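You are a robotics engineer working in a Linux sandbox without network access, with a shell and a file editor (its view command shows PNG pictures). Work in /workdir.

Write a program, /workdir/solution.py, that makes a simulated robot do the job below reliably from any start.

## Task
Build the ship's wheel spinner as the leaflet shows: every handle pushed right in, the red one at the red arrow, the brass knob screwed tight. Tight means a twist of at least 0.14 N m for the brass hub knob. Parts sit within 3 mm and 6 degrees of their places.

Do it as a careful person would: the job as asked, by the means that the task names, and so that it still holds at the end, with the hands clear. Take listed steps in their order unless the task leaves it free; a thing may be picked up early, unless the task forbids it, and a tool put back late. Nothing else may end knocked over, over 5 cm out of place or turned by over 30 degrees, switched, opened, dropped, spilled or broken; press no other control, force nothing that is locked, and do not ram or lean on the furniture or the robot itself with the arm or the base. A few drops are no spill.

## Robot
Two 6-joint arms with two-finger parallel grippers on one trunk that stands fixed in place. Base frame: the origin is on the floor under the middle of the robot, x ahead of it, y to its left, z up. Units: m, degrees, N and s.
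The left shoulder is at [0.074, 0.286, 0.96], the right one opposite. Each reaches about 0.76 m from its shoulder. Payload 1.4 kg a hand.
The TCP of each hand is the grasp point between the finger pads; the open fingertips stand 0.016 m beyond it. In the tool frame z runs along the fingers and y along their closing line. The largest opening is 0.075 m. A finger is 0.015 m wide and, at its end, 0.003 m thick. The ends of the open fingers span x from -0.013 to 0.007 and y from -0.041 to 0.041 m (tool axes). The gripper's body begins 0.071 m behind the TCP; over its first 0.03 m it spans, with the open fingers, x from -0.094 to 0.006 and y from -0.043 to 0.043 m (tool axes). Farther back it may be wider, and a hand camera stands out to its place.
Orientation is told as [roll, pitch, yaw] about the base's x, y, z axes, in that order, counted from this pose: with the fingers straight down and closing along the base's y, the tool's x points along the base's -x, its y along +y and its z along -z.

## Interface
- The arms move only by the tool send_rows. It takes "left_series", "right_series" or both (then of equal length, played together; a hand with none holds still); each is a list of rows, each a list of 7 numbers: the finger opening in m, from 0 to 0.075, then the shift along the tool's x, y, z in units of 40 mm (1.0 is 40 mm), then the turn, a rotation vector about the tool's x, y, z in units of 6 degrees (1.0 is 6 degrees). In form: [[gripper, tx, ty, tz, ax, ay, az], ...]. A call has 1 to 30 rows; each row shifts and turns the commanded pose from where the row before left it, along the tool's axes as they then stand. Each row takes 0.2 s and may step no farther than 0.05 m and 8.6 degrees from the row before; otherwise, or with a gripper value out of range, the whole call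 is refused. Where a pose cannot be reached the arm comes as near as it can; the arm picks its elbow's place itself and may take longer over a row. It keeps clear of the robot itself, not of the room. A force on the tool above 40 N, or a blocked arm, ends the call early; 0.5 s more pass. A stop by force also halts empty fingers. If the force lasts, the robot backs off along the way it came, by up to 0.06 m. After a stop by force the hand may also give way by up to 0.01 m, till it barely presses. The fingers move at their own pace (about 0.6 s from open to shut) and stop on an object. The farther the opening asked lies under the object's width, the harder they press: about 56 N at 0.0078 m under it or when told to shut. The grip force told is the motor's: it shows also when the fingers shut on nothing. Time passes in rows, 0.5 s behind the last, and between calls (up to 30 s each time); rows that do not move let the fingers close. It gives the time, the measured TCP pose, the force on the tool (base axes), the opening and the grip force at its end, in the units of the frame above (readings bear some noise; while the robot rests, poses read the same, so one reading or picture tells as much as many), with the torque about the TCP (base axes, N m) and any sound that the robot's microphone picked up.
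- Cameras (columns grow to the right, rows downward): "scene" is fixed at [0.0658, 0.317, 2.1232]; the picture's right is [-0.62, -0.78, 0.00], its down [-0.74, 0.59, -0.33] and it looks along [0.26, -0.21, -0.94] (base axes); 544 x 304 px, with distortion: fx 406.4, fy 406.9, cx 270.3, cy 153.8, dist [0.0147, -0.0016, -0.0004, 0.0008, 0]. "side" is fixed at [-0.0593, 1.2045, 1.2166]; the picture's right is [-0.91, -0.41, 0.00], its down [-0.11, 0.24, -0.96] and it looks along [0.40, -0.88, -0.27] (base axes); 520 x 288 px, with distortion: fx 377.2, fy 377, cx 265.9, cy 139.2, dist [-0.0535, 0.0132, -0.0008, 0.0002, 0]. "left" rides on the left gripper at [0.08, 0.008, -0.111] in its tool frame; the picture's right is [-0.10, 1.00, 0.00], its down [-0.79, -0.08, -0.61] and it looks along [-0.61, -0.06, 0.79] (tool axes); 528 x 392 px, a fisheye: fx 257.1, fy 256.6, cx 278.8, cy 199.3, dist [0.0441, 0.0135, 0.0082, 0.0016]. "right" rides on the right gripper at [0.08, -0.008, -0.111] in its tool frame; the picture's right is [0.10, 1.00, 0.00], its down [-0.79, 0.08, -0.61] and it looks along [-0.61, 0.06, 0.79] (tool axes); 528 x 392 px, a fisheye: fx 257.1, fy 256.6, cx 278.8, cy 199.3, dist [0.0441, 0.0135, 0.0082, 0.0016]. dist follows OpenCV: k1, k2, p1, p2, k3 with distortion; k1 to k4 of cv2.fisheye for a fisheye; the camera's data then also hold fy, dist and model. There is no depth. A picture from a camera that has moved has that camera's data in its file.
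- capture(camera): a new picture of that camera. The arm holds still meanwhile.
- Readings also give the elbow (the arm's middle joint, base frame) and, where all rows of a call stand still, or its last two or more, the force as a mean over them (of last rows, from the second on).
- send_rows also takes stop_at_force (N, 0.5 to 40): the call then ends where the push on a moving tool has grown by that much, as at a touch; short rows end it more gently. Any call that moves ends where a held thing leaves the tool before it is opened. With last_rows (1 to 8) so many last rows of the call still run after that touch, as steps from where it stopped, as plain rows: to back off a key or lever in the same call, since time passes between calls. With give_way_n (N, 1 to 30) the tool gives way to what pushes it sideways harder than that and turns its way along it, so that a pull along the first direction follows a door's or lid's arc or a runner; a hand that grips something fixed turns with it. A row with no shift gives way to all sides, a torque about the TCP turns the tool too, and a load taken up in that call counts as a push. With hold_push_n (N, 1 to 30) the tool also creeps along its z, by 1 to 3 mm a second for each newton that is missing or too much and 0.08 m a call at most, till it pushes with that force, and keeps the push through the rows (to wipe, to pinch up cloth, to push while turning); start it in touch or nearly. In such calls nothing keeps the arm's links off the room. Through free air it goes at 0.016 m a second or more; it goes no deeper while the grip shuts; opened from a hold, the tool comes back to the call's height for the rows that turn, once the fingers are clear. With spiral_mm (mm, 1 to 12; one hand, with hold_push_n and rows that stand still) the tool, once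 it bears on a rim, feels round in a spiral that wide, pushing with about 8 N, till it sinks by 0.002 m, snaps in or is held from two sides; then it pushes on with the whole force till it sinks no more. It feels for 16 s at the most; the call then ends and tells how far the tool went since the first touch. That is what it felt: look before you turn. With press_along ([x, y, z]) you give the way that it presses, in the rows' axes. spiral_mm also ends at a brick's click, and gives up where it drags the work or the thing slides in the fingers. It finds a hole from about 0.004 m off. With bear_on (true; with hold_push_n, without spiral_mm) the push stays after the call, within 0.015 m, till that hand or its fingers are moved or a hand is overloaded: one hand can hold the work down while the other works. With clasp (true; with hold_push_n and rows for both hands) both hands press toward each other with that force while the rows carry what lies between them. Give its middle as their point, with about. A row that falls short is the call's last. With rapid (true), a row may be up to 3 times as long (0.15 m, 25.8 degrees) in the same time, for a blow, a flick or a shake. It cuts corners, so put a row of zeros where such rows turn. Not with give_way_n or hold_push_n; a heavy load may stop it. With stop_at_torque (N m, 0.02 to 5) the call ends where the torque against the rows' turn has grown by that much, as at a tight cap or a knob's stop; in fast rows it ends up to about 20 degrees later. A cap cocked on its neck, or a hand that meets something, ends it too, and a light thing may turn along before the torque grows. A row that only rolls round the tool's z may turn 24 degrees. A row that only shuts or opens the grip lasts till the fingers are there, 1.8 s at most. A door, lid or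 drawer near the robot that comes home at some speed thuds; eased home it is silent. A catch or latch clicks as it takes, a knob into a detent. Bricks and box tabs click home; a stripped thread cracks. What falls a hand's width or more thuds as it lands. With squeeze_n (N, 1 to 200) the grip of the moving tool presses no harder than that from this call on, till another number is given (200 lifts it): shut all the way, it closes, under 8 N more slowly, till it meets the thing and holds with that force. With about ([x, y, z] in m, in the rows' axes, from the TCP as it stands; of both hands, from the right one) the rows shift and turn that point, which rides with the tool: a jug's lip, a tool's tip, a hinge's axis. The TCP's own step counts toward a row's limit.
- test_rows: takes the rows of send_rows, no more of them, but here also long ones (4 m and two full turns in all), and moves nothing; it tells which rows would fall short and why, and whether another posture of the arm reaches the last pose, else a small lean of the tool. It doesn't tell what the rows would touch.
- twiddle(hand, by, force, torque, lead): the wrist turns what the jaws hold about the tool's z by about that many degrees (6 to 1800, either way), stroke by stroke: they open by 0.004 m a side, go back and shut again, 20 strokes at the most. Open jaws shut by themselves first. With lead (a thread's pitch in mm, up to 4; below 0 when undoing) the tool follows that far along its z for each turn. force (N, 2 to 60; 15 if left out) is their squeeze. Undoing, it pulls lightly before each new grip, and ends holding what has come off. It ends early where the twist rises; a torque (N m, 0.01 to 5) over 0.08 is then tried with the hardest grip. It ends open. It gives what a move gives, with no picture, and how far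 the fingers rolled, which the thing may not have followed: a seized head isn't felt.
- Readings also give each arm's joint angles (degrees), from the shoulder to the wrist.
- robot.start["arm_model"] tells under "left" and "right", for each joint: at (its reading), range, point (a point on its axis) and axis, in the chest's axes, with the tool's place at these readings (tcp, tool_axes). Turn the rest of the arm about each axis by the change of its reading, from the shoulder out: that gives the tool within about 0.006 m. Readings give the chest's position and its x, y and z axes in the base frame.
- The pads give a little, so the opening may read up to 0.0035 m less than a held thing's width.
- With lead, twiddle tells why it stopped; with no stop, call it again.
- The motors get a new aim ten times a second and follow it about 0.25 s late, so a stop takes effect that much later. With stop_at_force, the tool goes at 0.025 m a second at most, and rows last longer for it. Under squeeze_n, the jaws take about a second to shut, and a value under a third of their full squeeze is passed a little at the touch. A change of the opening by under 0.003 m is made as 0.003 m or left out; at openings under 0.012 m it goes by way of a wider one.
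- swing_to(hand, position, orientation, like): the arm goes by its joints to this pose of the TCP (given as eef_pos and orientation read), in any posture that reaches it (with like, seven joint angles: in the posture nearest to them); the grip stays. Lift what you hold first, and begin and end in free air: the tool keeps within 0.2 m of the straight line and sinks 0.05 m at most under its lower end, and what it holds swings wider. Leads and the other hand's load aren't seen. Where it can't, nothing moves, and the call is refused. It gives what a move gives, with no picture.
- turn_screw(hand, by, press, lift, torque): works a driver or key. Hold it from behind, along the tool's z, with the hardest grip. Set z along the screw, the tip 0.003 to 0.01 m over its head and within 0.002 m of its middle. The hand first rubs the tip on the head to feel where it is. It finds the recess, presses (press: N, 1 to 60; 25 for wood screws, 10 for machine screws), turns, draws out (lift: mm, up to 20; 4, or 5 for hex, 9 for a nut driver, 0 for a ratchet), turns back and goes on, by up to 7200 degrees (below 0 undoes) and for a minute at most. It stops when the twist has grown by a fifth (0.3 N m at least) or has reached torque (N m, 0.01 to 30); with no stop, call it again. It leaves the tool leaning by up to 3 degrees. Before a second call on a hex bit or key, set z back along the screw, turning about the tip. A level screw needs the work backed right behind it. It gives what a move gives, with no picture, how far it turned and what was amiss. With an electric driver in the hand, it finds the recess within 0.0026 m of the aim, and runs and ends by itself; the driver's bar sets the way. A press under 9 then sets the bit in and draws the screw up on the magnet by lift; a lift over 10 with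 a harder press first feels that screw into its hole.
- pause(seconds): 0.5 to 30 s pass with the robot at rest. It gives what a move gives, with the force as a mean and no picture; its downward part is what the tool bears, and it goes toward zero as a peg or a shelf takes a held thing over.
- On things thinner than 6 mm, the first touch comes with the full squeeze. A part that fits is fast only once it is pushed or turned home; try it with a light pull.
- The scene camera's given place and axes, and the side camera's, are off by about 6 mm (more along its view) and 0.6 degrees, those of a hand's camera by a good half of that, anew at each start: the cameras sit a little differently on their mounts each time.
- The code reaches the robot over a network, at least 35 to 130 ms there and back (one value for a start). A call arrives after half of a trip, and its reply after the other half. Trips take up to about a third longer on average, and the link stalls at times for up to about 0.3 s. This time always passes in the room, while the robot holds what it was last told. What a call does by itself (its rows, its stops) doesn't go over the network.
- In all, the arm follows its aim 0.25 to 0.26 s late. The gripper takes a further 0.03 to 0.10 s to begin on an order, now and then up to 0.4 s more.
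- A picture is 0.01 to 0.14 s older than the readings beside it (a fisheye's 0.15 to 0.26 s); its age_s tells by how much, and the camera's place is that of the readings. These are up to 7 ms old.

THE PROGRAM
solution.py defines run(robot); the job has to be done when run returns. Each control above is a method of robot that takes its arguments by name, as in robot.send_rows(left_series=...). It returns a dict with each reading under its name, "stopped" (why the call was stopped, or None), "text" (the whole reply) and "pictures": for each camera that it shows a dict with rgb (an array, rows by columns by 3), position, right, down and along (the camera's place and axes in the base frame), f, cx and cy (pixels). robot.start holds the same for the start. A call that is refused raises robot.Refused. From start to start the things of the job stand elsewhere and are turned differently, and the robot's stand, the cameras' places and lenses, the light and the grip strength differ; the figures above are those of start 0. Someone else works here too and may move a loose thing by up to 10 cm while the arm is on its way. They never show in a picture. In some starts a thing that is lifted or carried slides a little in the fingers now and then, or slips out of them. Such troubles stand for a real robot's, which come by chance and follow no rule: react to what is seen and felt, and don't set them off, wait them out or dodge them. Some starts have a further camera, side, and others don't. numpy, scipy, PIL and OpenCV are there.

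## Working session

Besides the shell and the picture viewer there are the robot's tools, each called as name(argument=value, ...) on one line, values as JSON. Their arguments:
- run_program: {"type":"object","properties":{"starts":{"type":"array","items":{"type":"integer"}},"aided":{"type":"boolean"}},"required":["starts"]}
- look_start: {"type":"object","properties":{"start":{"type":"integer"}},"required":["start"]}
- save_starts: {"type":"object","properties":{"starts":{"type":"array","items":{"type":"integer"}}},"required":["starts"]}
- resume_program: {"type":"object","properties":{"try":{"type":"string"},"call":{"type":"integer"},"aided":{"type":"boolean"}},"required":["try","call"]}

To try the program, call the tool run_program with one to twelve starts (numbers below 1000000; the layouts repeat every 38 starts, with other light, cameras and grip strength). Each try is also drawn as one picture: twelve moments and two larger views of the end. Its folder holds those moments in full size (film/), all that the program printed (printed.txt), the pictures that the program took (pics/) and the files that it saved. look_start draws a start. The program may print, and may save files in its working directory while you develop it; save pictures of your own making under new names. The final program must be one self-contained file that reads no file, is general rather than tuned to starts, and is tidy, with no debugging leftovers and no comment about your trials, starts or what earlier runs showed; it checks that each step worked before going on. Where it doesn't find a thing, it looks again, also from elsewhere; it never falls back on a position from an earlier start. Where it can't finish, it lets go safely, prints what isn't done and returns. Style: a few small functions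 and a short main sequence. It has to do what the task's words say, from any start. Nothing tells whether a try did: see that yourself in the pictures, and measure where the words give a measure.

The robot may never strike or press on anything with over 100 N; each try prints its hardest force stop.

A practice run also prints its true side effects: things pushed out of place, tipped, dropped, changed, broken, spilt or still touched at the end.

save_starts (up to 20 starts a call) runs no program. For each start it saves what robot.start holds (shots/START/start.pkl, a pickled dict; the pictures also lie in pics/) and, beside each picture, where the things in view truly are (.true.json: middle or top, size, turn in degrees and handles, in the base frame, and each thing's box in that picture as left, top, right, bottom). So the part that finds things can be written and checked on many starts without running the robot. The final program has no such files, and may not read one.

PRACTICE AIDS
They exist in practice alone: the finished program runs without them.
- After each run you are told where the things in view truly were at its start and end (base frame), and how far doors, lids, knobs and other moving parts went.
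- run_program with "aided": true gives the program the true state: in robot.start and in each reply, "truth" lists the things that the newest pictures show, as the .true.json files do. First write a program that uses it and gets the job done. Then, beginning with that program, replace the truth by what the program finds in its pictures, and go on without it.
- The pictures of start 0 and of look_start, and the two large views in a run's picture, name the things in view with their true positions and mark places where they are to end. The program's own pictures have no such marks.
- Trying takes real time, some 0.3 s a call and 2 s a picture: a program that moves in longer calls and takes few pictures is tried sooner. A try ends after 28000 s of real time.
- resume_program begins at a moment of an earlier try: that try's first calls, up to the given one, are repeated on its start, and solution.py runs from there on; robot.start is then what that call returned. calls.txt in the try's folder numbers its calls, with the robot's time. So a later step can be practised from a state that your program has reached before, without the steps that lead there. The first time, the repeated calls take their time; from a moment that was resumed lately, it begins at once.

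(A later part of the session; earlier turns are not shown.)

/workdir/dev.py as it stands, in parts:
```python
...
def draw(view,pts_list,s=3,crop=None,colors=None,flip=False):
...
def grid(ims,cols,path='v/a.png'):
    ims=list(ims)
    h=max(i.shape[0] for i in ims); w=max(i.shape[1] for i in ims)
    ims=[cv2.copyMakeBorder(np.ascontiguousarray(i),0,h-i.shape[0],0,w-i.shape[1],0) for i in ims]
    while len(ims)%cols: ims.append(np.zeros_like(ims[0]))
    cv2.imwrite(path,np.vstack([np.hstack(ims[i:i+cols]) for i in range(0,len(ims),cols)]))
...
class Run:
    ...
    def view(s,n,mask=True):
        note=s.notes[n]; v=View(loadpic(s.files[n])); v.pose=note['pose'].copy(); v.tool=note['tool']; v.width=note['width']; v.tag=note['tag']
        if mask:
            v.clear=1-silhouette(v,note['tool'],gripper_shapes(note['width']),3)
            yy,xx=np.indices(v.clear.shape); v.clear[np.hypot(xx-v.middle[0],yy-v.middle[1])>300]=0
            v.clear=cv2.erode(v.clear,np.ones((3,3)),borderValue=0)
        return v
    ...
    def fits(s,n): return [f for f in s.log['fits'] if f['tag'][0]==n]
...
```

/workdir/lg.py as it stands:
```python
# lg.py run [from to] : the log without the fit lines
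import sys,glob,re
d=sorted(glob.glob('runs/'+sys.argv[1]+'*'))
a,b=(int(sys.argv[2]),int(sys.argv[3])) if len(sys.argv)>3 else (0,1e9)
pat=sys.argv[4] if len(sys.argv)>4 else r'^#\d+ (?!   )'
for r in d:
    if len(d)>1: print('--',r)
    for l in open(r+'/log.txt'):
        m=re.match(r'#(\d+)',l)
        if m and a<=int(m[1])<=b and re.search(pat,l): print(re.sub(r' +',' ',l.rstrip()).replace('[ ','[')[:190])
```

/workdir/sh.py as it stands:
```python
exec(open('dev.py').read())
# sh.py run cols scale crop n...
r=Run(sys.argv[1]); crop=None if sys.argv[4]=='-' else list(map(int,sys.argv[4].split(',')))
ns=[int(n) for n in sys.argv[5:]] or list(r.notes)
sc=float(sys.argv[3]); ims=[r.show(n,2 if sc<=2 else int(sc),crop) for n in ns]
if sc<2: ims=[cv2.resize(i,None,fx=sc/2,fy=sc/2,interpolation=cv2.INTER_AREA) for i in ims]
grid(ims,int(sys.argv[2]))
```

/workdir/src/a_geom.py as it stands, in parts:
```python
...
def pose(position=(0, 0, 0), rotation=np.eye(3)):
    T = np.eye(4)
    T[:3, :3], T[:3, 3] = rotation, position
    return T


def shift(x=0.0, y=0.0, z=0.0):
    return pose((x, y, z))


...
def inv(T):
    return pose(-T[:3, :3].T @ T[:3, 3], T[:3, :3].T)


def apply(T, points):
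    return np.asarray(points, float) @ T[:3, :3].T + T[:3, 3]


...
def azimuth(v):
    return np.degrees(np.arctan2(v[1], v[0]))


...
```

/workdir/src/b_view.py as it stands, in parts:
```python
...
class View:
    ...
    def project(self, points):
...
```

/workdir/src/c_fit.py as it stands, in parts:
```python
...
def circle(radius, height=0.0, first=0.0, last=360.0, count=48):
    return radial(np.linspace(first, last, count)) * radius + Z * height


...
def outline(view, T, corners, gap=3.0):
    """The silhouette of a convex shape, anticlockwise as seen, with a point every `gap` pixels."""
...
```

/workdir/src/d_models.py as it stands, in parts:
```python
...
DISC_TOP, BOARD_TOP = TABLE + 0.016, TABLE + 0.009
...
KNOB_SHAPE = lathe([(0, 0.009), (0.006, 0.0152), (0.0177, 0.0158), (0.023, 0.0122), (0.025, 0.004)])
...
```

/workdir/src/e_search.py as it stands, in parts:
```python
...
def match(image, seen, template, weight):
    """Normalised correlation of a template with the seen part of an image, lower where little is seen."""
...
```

```bash
cd /workdir; python3 lg.py 023 0 9999 'FAILED|=='; python3 lg.py 023_start0 85 420 | cut -c1-150
```

```text
-- runs/023_start0
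#0 == survey
#6 == mount_wheel
#48 == fit_knob
#320 == find_arrow
#323 == fit_handle
#426 FAILED fit_handle a handle is not in its hole
#432 == fit_handle
#454 FAILED fit_handle no handle is to be seen
#459 == fit_handle
#480 FAILED fit_handle no handle is to be seen
#485 == fit_handle
#508 FAILED fit_handle no handle is to be seen
#513 == fit_handle
#534 FAILED fit_handle no handle is to be seen
-- runs/023_start1
#0 == survey
#6 == mount_wheel
#41 == fit_knob
#135 FAILED fit_knob the base is not to be seen under the knob
#142 == fit_knob
#181 FAILED fit_knob the base is not to be seen under the knob
#188 == fit_knob
#229 FAILED fit_knob the base is not to be seen under the knob
#236 == fit_knob
#332 FAILED fit_knob the base is not to be seen under the knob
#339 == fit_knob
#357 FAILED fit_knob a part slipped out of the fingers
-- runs/023_start2
#0 == survey
#6 == mount_wheel
#54 == fit_knob
#116 FAILED fit_knob the hand does not get over the thing
#117 == fit_knob
#150 FAILED fit_knob the hand does not get over the thing
#151 == fit_knob
#182 FAILED fit_knob the hand does not get over the thing
#183 == fit_knob
#216 FAILED fit_knob the hand does not get over the thing
#217 == fit_knob
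#250 FAILED fit_knob the hand does not get over the thing
-- runs/023_start4
#0 == survey
#6 == mount_wheel
#41 == fit_knob
#67 FAILED fit_knob the right hand was stopped on its way
#78 == fit_knob
#101 FAILED fit_knob the right hand was stopped on its way
#111 == fit_knob
#131 FAILED fit_knob the right hand was stopped on its way
#141 == fit_knob
#412 == find_arrow
#415 == fit_handle
#524 FAILED fit_handle a handle is not in its hole
#530 == fit_handle
#551 FAILED fit_handle no handle is to be seen
#556 == fit_handle
#577 FAILED fit_handle no handle is to be seen
#582 == fit_handle
#603 FAILED fit_handle no handle is to be seen
#608 == fit_handle
#629 FAILED fit_handle no handle is to be seen
#86 knob [406.2 -38.7 760. ] tilt [-0. -0.] yaw -3.3 <bras 412 -30 772 y-90 t0>
#88 take 0.0305 0.0014
#90 held [2.3 -0.1 21.9] tilt [0.2 -19.7] yaw 137.1
#95 spinner [0.5 -0.2 46.2] tilt [-0.3 0.6] yaw 127.2 <numb 515 97 797 y-84 t0> <ship 515 97 811 y-129 t0>
#95 over stud 0.39 [-0.5 1.8 86.9] tilt [-0.2 3.5] yaw 67.3 <bras 518 98 874 y-20 t4>
#99 spinner [0.3 -0.2 46.3] tilt [-0.1 0.3] yaw 127.4 <numb 515 97 797 y-84 t0> <ship 515 97 811 y-129 t0>
#99 over stud 0.33 [0.9 1.8 60.4] tilt [0.7 0.2] yaw 67.0 <bras 519 98 848 y-20 t1>
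#105 spinner [0.3 -0.3 46.4] tilt [-0.1 0.2] yaw 127.4 <numb 515 97 797 y-84 t0> <ship 515 97 811 y-129 t0>
#105 over stud 0.33 [-0.7 -0.8 62.8] tilt [0.2 0.2] yaw 67.2 <bras 517 95 851 y-20 t0>
#111 spinner [0.4 -0.3 46.4] tilt [-0.1 0.4] yaw 127.2 <numb 515 97 797 y-84 t0> <ship 515 97 811 y-129 t0>
#111 over stud 0.31 [-2. -0. 61.] tilt [0. 0.5] yaw 66.8 <bras 516 96 849 y-20 t1>
#117 spinner [0.5 -0.1 46.4] tilt [-0.2 0.4] yaw 127.4 <numb 515 97 797 y-84 t0> <ship 515 97 811 y-129 t0>
#117 over stud 0.33 [1.2 -1. 66.7] tilt [0.3 -0.2] yaw 67.4 <bras 520 95 854 y-20 t0>
#120 spinner [0.3 -0.2 46.3] tilt [-0.1 0.3] yaw 127.3 <numb 515 97 797 y-84 t0> <ship 515 97 811 y-129 t0>
#120 over stud 0.47 [0.9 0.1 62.3] tilt [0.4 0.2] yaw 67.1 <bras 519 96 850 y-20 t1>
#123 spinner [0.3 -0.3 46.4] tilt [-0.1 0.3] yaw 127.4 <numb 515 97 797 y-84 t0> <ship 515 97 811 y-129 t0>
#123 over stud 0.38 [0.6 0. 59.6] tilt [0.4 0.2] yaw 67.1 <bras 518 96 847 y-20 t1>
#129 spinner [0.3 -0.2 46.4] tilt [-0.1 0.3] yaw 127.4 <numb 515 97 797 y-84 t0> <ship 515 97 811 y-129 t0>
#129 over stud 0.3 [-0.3 -0.8 61.4] tilt [0.2 0.4] yaw 67.1 <bras 517 97 849 y-20 t1>
#134 spinner [0.5 -0.1 46.4] tilt [-0.3 0.5] yaw 127.5 <numb 515 97 797 y-84 t0> <ship 515 97 811 y-129 t0>
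#134 over stud 0.43 [1.9 -0. 62.5] tilt [0.1 -0.1] yaw 67.1 <bras 519 99 850 y-20 t0>
#137 spinner [0.4 -0.2 46.4] tilt [-0.1 0.4] yaw 127.3 <numb 515 97 797 y-84 t0> <ship 515 97 811 y-129 t0>
#137 over stud 0.32 [1.9 0.3 59.6] tilt [-0.1 -0.2] yaw 67.1 <bras 519 99 847 y-20 t0>
#143 spinner [0.3 -0.2 46.4] tilt [-0.1 0.4] yaw 127.2 <numb 515 97 797 y-84 t0> <ship 515 97 811 y-129 t0>
#143 over stud 0.32 [-2.7 0.9 60.8] tilt [0.4 0.8] yaw 67.4 <bras 514 100 849 y-20 t1>
#149 spinner [0.4 -0.2 46.3] tilt [-0.2 0.5] yaw 127.2 <numb 515 97 797 y-84 t0> <ship 515 97 811 y-129 t0>
#149 over stud 0.4 [1.2 -0.5 66.5] tilt [0.1 -0.4] yaw 67.0 <bras 518 98 854 y-20 t0>
#152 spinner [0.2 -0.2 46.3] tilt [-0.2 0.3] yaw 127.3 <numb 515 97 797 y-84 t0> <ship 515 97 811 y-129 t0>
#152 over stud 0.4 [-2.1 2.2 63.2] tilt [0.3 0.3] yaw 66.9 <bras 515 99 851 y-20 t1>
#155 spinner [0.3 -0.3 46.3] tilt [-0.1 0.4] yaw 127.3 <numb 515 97 797 y-84 t0> <ship 515 97 811 y-129 t0>
#155 over stud 0.32 [-1. -2.7 62.4] tilt [0.2 0.2] yaw 66.7 <bras 516 96 850 y-21 t1>
#161 spinner [0.4 -0.3 46.4] tilt [-0. 0.4] yaw 127.3 <numb 515 97 797 y-84 t0> <ship 515 97 811 y-129 t0>
#161 over stud 0.3 [-2.2 -2.7 62.4] tilt [0.1 0.2] yaw 67.1 <bras 515 96 850 y-20 t0>
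#164 spinner [0.4 -0.3 46.4] tilt [-0.1 0.4] yaw 127.3 <numb 515 97 797 y-84 t0> <ship 515 97 811 y-129 t0>
#164 over stud 0.33 [-2.2 -0.1 62.6] tilt [0.1 0.2] yaw 67.4 <bras 515 98 850 y-20 t1>
#167 spinner [0.2 -0.2 46.3] tilt [-0.1 0.2] yaw 127.4 <numb 515 97 797 y-84 t0> <ship 515 97 811 y-129 t0>
#167 over stud 0.35 [-2.2 -0.6 56.5] tilt [-0.1 0.1] yaw 67.3 <bras 516 97 844 y-20 t0>
#168 twist 100 None [0.12 0.35 0.09]
#172 spinner [0.3 -0.2 46.5] tilt [-0.1 0.1] yaw 127.3 <numb 516 97 797 y-84 t0> <ship 515 97 811 y-129 t0>
#172 knob height 0.45 0.0516 <bras 516 97 843 y-120 t0>
#175 twist 100 None [0. 0.08 0.04]
#179 spinner [0.5 -0.2 46.4] tilt [-0.2 0.5] yaw 127.1 <numb 516 97 797 y-84 t0> <ship 515 97 811 y-129 t0>
#179 knob height 0.51 0.0512 <bras 516 97 842 y142 t0>
#182 twist 100 None [-0.08 0.15 0.12]
#186 spinner [0.4 -0.2 46.5] tilt [-0. 0.3] yaw 127.2 <numb 516 97 797 y-84 t0> <ship 515 97 811 y-129 t0>
#186 knob height 0.42 0.0508 <bras 516 97 842 y44 t0>
#188 twist 100 None [0.08 0.04 0.15]
#192 spinner [0.4 -0.3 46.5] tilt [-0. 0.3] yaw 127.3 <numb 516 96 797 y-84 t0> <ship 516 96 811 y-129 t0>
#192 knob height 0.53 0.0504 <bras 516 96 842 y-55 t0>
#196 twist 100 None [-0.06 -0.04 0.08]
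#201 spinner [0.4 -0.2 46.5] tilt [-0. 0.4] yaw 127.4 <numb 516 96 797 y-84 t0> <ship 516 96 811 y-129 t0>
#201 knob height 0.52 0.0502 <bras 516 96 841 y-155 t0>
#203 twist 100 None [0. -0.37 0.08]
#207 spinner [0.3 -0.2 46.5] tilt [-0.1 0.3] yaw 127.3 <numb 516 96 797 y-84 t0> <ship 516 96 811 y-129 t0>
#207 knob height 0.58 0.0498 <bras 516 96 841 y105 t0>
#210 twist 100 None [-0.03 -0.37 0.11]
#214 spinner [0.3 -0.2 46.5] tilt [-0.1 0.4] yaw 127.4 <numb 516 96 797 y-84 t0> <ship 516 96 811 y-129 t0>
#214 knob height 0.58 0.0496 <bras 516 96 841 y5 t0>
#217 twist 100 None [0.06 -0.56 0.12]
#221 spinner [0.3 -0.2 46.5] tilt [-0.1 0.3] yaw 127.3 <numb 516 96 797 y-84 t0> <ship 516 96 811 y-129 t0>
#221 knob height 0.52 0.0492 <bras 516 96 840 y-93 t0>
#224 twist 100 None [0.1 0.16 0.1 ]
#228 spinner [0.2 -0.3 46.5] tilt [0. 0.2] yaw 127.4 <numb 516 95 797 y-84 t0> <ship 516 95 811 y-129 t0>
#228 knob height 0.46 0.0488 <bras 516 95 840 y169 t0>
#230 twist 100 None [-0.02 0.15 0.07]
#234 spinner [0.4 -0.2 46.6] tilt [-0. 0.3] yaw 127.3 <numb 516 95 797 y-84 t0> <ship 516 95 811 y-129 t0>
#234 knob height 0.57 0.0485 <bras 516 95 840 y70 t0>
#237 twist 100 None [0.03 -0.44 0.13]
#241 spinner [0.3 -0.2 46.5] tilt [-0.1 0.3] yaw 127.2 <numb 516 95 797 y-84 t0> <ship 516 95 811 y-129 t0>
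#241 knob height 0.64 0.0482 <bras 516 95 839 y-30 t0>
#243 twist 100 None [-0.05 -0.24 0.12]
#247 spinner [0.2 -0.2 46.5] tilt [0. 0.3] yaw 127.4 <numb 516 95 797 y-84 t0> <ship 516 95 811 y-129 t0>
#247 knob height 0.6 0.0479 <bras 516 95 839 y-127 t0>
#249 twist 100 None [0.24 0.52 0.08]
#254 spinner [0.3 -0.1 46.6] tilt [-0. 0.4] yaw 127.3 <numb 516 94 797 y-84 t0> <ship 516 94 811 y-129 t0>
#254 knob height 0.67 0.0475 <bras 516 94 839 y135 t0>
#256 twist 100 None [-0.12 -0.1 0.05]
#260 spinner [0.2 -0.2 46.6] tilt [0. 0.3] yaw 127.4 <numb 517 94 797 y-84 t0> <ship 516 94 811 y-129 t0>
#260 knob height 0.63 0.0471 <bras 517 94 838 y35 t0>
#263 twist 100 None [0.02 -0.14 0.11]
#267 spinner [0.2 -0.1 46.6] tilt [-0.1 0.3] yaw 127.3 <numb 517 94 797 y-84 t0> <ship 516 94 811 y-129 t0>
#267 knob height 0.54 0.0467 <bras 517 94 838 y-63 t0>
#270 twist 100 None [-0.13 0.11 0.11]
#274 spinner [0.2 -0.1 46.5] tilt [-0.1 0.3] yaw 127.4 <numb 517 94 797 y-84 t0> <ship 517 94 811 y-129 t0>
#274 knob height 0.53 0.0465 <bras 517 94 838 y-161 t0>
#276 twist 100 None [0.07 0.4 0.05]
#280 spinner [0.2 -0.2 46.6] tilt [0. 0.3] yaw 127.4 <numb 517 94 797 y-84 t0> <ship 517 94 811 y-129 t0>
#280 knob height 0.52 0.0461 <bras 517 94 837 y101 t0>
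#283 twist 100 None [-0.04 -0.06 0.07]
#287 spinner [0.4 0.2 46.5] tilt [-0. 0.4] yaw 132.6 <numb 517 94 797 y-84 t0> <ship 516 93 811 y-123 t0>
#287 knob height 0.53 0.046 <bras 517 94 837 y0 t0>
#289 twist 100 None [0.18 -0.08 0.14]
#293 spinner [0.2 0.2 46.6] tilt [0. 0.2] yaw 134.4 <numb 517 93 797 y-84 t0> <ship 517 93 811 y-122 t0>
#293 knob height 0.55 0.0454 <bras 517 93 837 y-98 t0>
#295 twist 100 None [0.34 0.08 0.12]
#299 spinner [0.1 0.2 46.6] tilt [0.1 0.1] yaw 136.9 <numb 517 93 797 y-84 t0> <ship 517 92 811 y-120 t0>
#299 knob height 0.53 0.0451 <bras 517 93 836 y164 t0>
#301 twist 100 None [-0.08 -0.35 0.1 ]
#306 spinner [0.1 0.2 46.5] tilt [0. 0.1] yaw 140.4 <numb 517 92 797 y-84 t0> <ship 517 92 811 y-116 t0>
#306 knob height 0.55 0.0448 <bras 517 92 836 y64 t0>
#308 send_rows stopped: stopped in row 18 (left hand): the torque grew by the amount asked; the commanded pose is now the measured one
#308 twist 100 stopped in row 18 (left hand): the torque grew by [0.07 -0.04 -0.18]
#312 spinner [-0.1 0.1 46.5] tilt [0.1 0.1] yaw 142.8 <numb 517 92 797 y-84 t0> <ship 517 92 811 y-114 t0>
#312 knob height 0.54 0.0445 <bras 517 92 836 y-17 t0>
#314 send_rows stopped: stopped in row 14 (left hand): the torque grew by the amount asked; the commanded pose is now the measured one
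#314 twist 14 stopped in row 14 (left hand): the torque grew by [0.09 -0.01 0.03]
#318 spinner [-0.3 0.3 46.5] tilt [0.1 -0.2] yaw 142.8 <numb 517 92 797 y-84 t0> <ship 517 91 811 y-114 t0>
#318 knob height 0.53 0.0444 <bras 517 92 836 y-23 t0>
#320 == find_arrow
#323 spinner [-0.5 0.8 45.1] tilt [-0. 0.8] yaw 143.0 <numb 517 92 797 y-84 t0> <ship 517 91 811 y-114 t0>
#323 marks [0.398 0.4477 0.4045 0.4088 0.3739 1.3509]
#323 == fit_handle
#323 present 30 30 15
#327 spinner [-0.3 0.7 46.1] tilt [0.2 0.4] yaw 82.5 <numb 517 92 797 y-84 t0> <ship 517 91 811 y-114 t0>
#331 take 0.0217 0.0008
#334 spinner [-0.2 0.1 47. ] tilt [0.3 0.4] yaw 52.2 <numb 517 93 797 y-84 t0> <ship 518 93 812 y-144 t1>
#337 handle lean 20
#348 take 0.0164 0.0012
#350 held [-3.8 0.1 9.6] tilt [0. -19.7] yaw 178.8
#355 spinner [-0.2 0.1 47. ] tilt [0.3 0.4] yaw 52.2 <numb 517 93 797 y-84 t0> <ship 518 94 812 y-144 t1>
#355 tip [-38.8 -25.6 14.2] <depths -40.8/15>
#358 spinner [-0.2 0.1 47. ] tilt [0.3 0.4] yaw 52.2 <numb 517 93 797 y-84 t0> <ship 518 94 812 y-144 t1>
#358 tip [-34.2 -3.2 0.5] <depths -33.6/1>
#361 spinner [-0.3 -0.2 47.1] tilt [0.6 0.2] yaw 52.0 <numb 517 93 797 y-84 t0> <ship 518 94 812 y-144 t1>
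#361 tip [-10.8 -0.8 -1. ] <depths -10.4/-1>
#367 spinner [-0.1 -0.6 47.1] tilt [0.5 0.2] yaw 52.0 <numb 517 93 797 y-84 t0> <ship 518 94 812 y-144 t1>
#367 tip [-3.3 -0.8 -1. ] <depths -2.6/0>
#372 spinner [-0.1 -0.9 47.1] tilt [0.4 0.2] yaw 52.1 <numb 517 93 797 y-84 t0> <ship 518 94 812 y-144 t1>
#372 tip [-3.7 -1.8 0.3] <depths -2.4/1>
#378 spinner [-0.1 -1.3 47.2] tilt [0.5 0.2] yaw 52.2 <numb 518 93 797 y-84 t0> <ship 518 94 812 y-144 t1>
#378 tip [-3.6 1. -1. ] <depths -2.0/-1>
#384 spinner [-0.2 -1.3 47.2] tilt [0.6 0.2] yaw 52.2 <numb 518 93 797 y-84 t0> <ship 518 94 812 y-144 t1>
#384 tip [-2.9 1.4 1. ] <depths -1.5/2>
#388 spinner [-0.2 -1.3 47.2] tilt [0.5 0.2] yaw 52.3 <numb 518 93 797 y-84 t0> <ship 518 94 812 y-144 t1>
#388 tip [-3.2 0.4 -0.5] <depths -1.2/0>
#391 spinner [-0.1 -0.8 46.9] tilt [-0.2 0.3] yaw 52.3 <numb 520 96 797 y-84 t0> <ship 520 96 811 y-144 t1>
#391 tip [14.3 -0.4 -1.7] <depths 16.0/1>
#396 spinner [0.2 -0.8 46.8] tilt [-0.2 0.2] yaw 52.0 <numb 520 96 797 y-84 t0> <ship 520 96 811 y-144 t1>
#396 depth 0.83 13.4 <depths 16.0/-1>
#401 take 0.0165 0.0029
#407 spinner [0.4 -0.7 46.6] tilt [-0.2 0.2] yaw 52.3 <numb 522 97 797 y-84 t0> <ship 522 97 811 y-144 t1>
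#407 depth 0.84 13.1 <depths 16.0/-1>
#411 take 0.0165 0.0014
#417 spinner [0.5 -0.4 46.6] tilt [-0.5 0.6] yaw 52.3 <numb 527 100 797 y-84 t0> <ship 527 100 811 y-143 t1>
#417 depth 0.47 12.4 <depths 15.6/-2>
#420 take 0.0164 0.001
```

```bash
cd /workdir; python3 sh.py runs/023_start0 3 5 220,90,340,220 90 120 167 214 318 86; python3 lg.py 023_start0 50 90 .
```

```text
#53 handle board 0.94 [513.3 -211.2 771.6] tilt [0.2 -0.1] yaw -2.7
#53 knob 0.69 [626.1 -184. 769. ] tilt [0. 0.] yaw -7.4
#53 knob [626.1 -183.9 769. ] tilt [0. 0.] yaw -2.2 <bras 625 -181 781 y-116 t0>
#53 pass 30 [405.5 -19.9 760. ] tilt [0. 0.] yaw -2.8
#57 handle board 0.92 [511.1 -205.1 771.2] tilt [0.6 0.1] yaw -2.3
#57 knob 0.62 [624.9 -177.1 769. ] tilt [0. 0.] yaw -2.6
#57 knob [624.9 -177.1 769. ] tilt [0. 0.] yaw -3.1 <bras 625 -181 781 y-116 t0>
#61 handle board 0.91 [510.5 -206.3 769.2] tilt [0.3 0.1] yaw -2.0
#61 knob 0.61 [623.7 -176.2 769. ] tilt [0. 0.] yaw -2.9
#61 knob [623.6 -176.3 769. ] tilt [0. 0.] yaw -2.8 <bras 625 -181 781 y-116 t0>
#64 take 0.0307 0.0012
#66 held [6.6 0.2 20.7] tilt [-0.1 -28.8] yaw -162.5
#72 handle board 0.77 [503.9 -208.9 764.7] tilt [-0.4 -1. ] yaw -3.6
#83 handle board 0.97 [521.5 -216.4 772.6] tilt [-1.1 2.1] yaw 4.4
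#83 knob 0.8 [409.2 -35.7 760. ] tilt [-0. -0.] yaw -9.0
#83 knob [409.1 -35.8 760. ] tilt [-0. -0.] yaw -6.1 <bras 412 -30 772 y-90 t0>
#86 handle board 1.0 [520.8 -218.4 768.5] tilt [-0. 0.1] yaw 4.2
#86 knob 0.88 [406.2 -38.7 760. ] tilt [-0. -0.] yaw -6.8
#86 knob [406.2 -38.7 760. ] tilt [-0. -0.] yaw -3.3 <bras 412 -30 772 y-90 t0>
#88 take 0.0305 0.0014
#90 held [2.3 -0.1 21.9] tilt [0.2 -19.7] yaw 137.1
```

View /workdir/v/a.png

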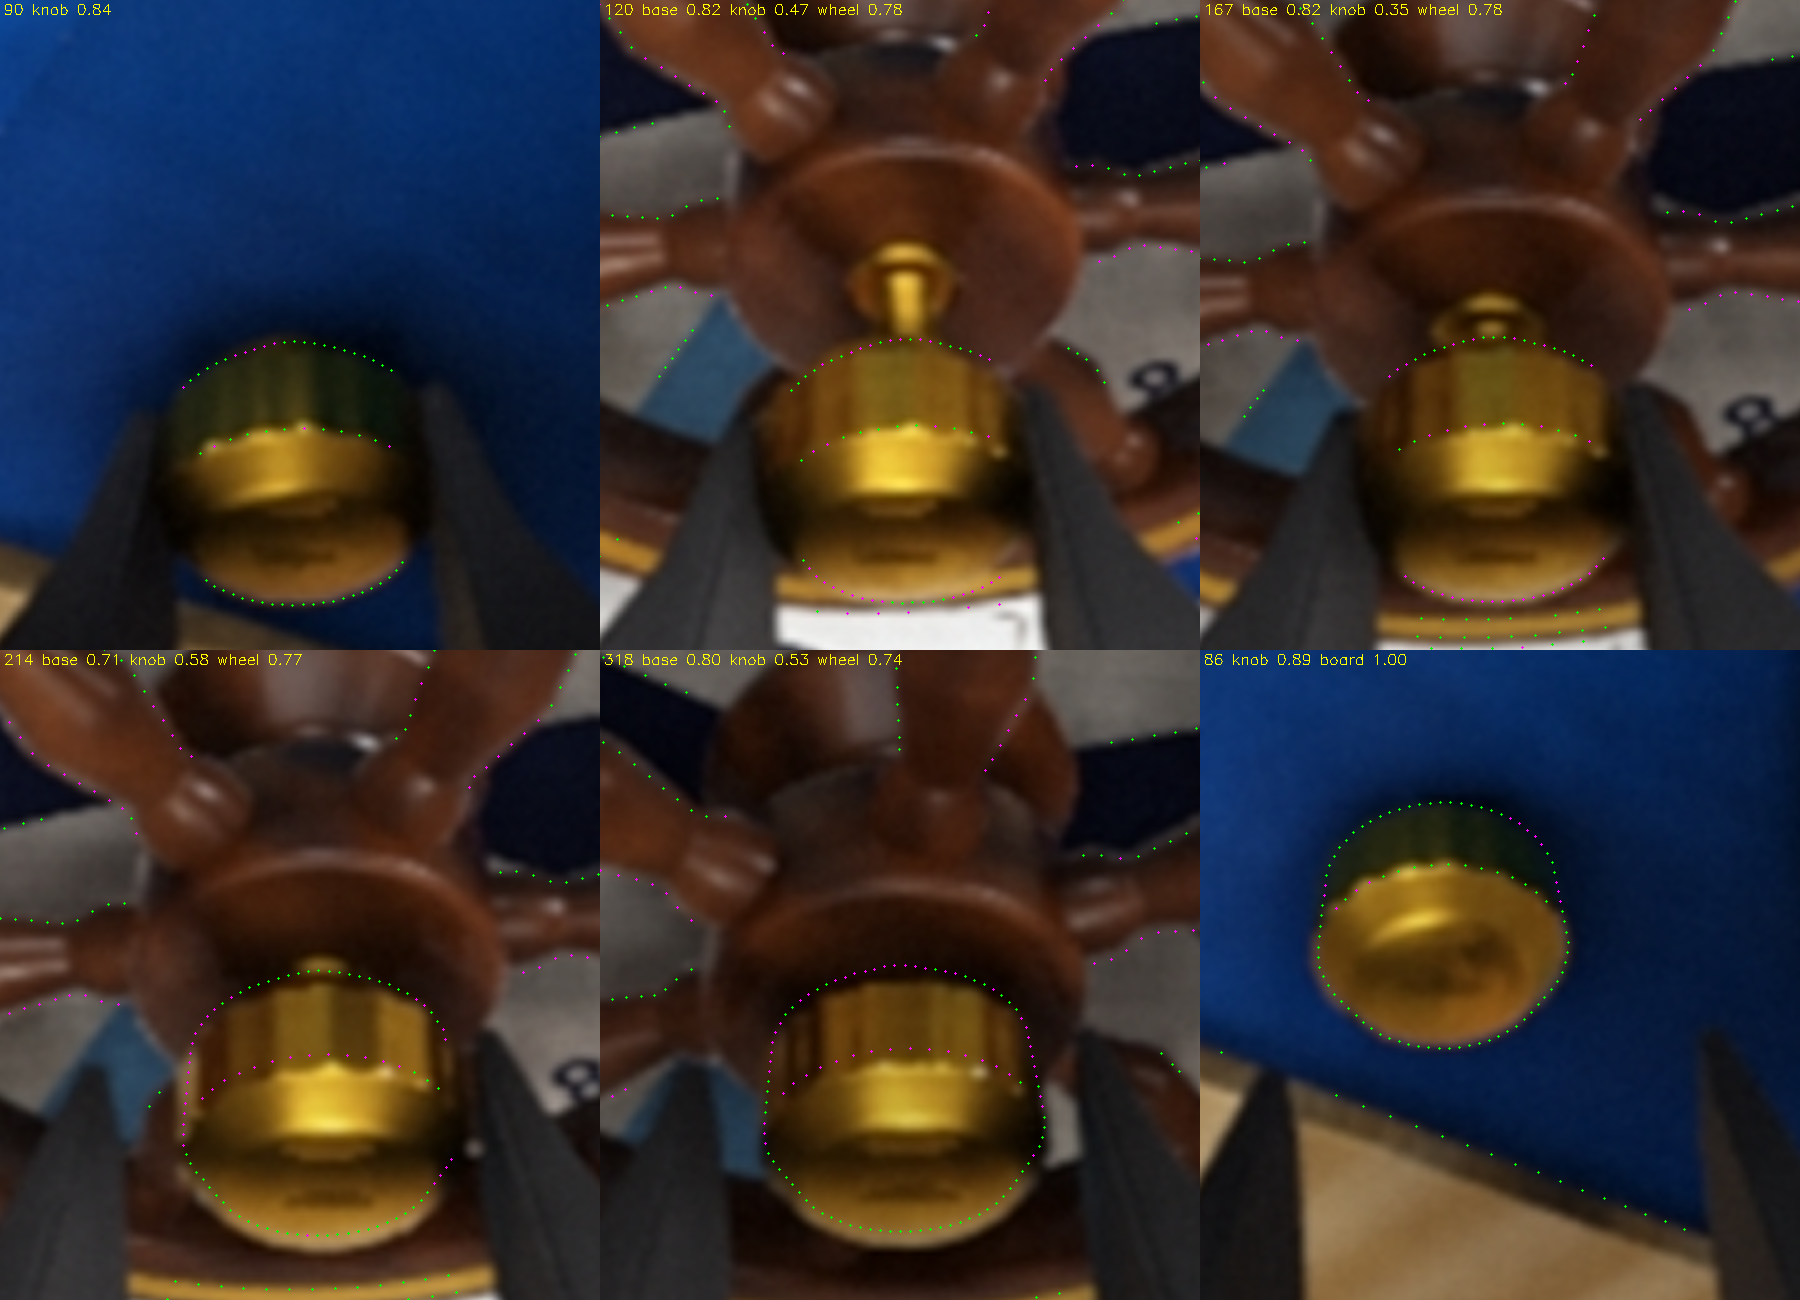

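```bash
cd /workdir; cat > k1.py <<'E'
exec(open('dev.py').read())
import re
ims=[]
for d,ns in (('runs/023_start0',[172,214,260,318]),('runs/023_start4',None)):
    r=Run(d)
    L=[(int(m[1]),float(m[2])) for m in (re.match(r'#(\d+) +knob height.*<bras \d+ \S+ (\d+)',l) for l in open(d+'/log.txt')) if m]
    if ns is None: ns=[L[i][0] for i in (0,6,14,len(L)-1)]
    for n in ns:
        z=dict(L)[n]/1000-.012
        v=r.view(n); f=max([f for f in r.fits(n) if f['model']=='base_model'],key=lambda f:f['q']); v.pose=f['pose']
        K=f['T']@shift(z=z-DISC_TOP)
        eye=apply(inv(K),v.pose[:3,3]); print(n,z,np.degrees(np.arctan2(eye[2],np.hypot(*eye[:2]))).round(1),np.linalg.norm(eye).round(3))
        c=v.project(apply(K,[0,0,.012])); 
        pts=[v.project(apply(K,outline(v,K,KNOB_SHAPE,2))), v.project(apply(K,circle(.0155,.0177,azimuth(eye)-60,azimuth(eye)+60,16))), v.project(apply(f['T'],circle(.022,.046,count=60)))]
        ims.append(draw(v,pts,5,(c[0]-45,c[1]-55,c[0]+45,c[1]+45)))
grid(ims,4)
E
python3 k1.py
```

```text
172 0.831 39.9 0.153
214 0.829 39.2 0.154
260 0.826 39.3 0.152
318 0.824 39.6 0.153
257 0.831 48.4 0.158
297 0.829 49.3 0.16
351 0.826 48.7 0.155
410 0.824 48.9 0.155
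```

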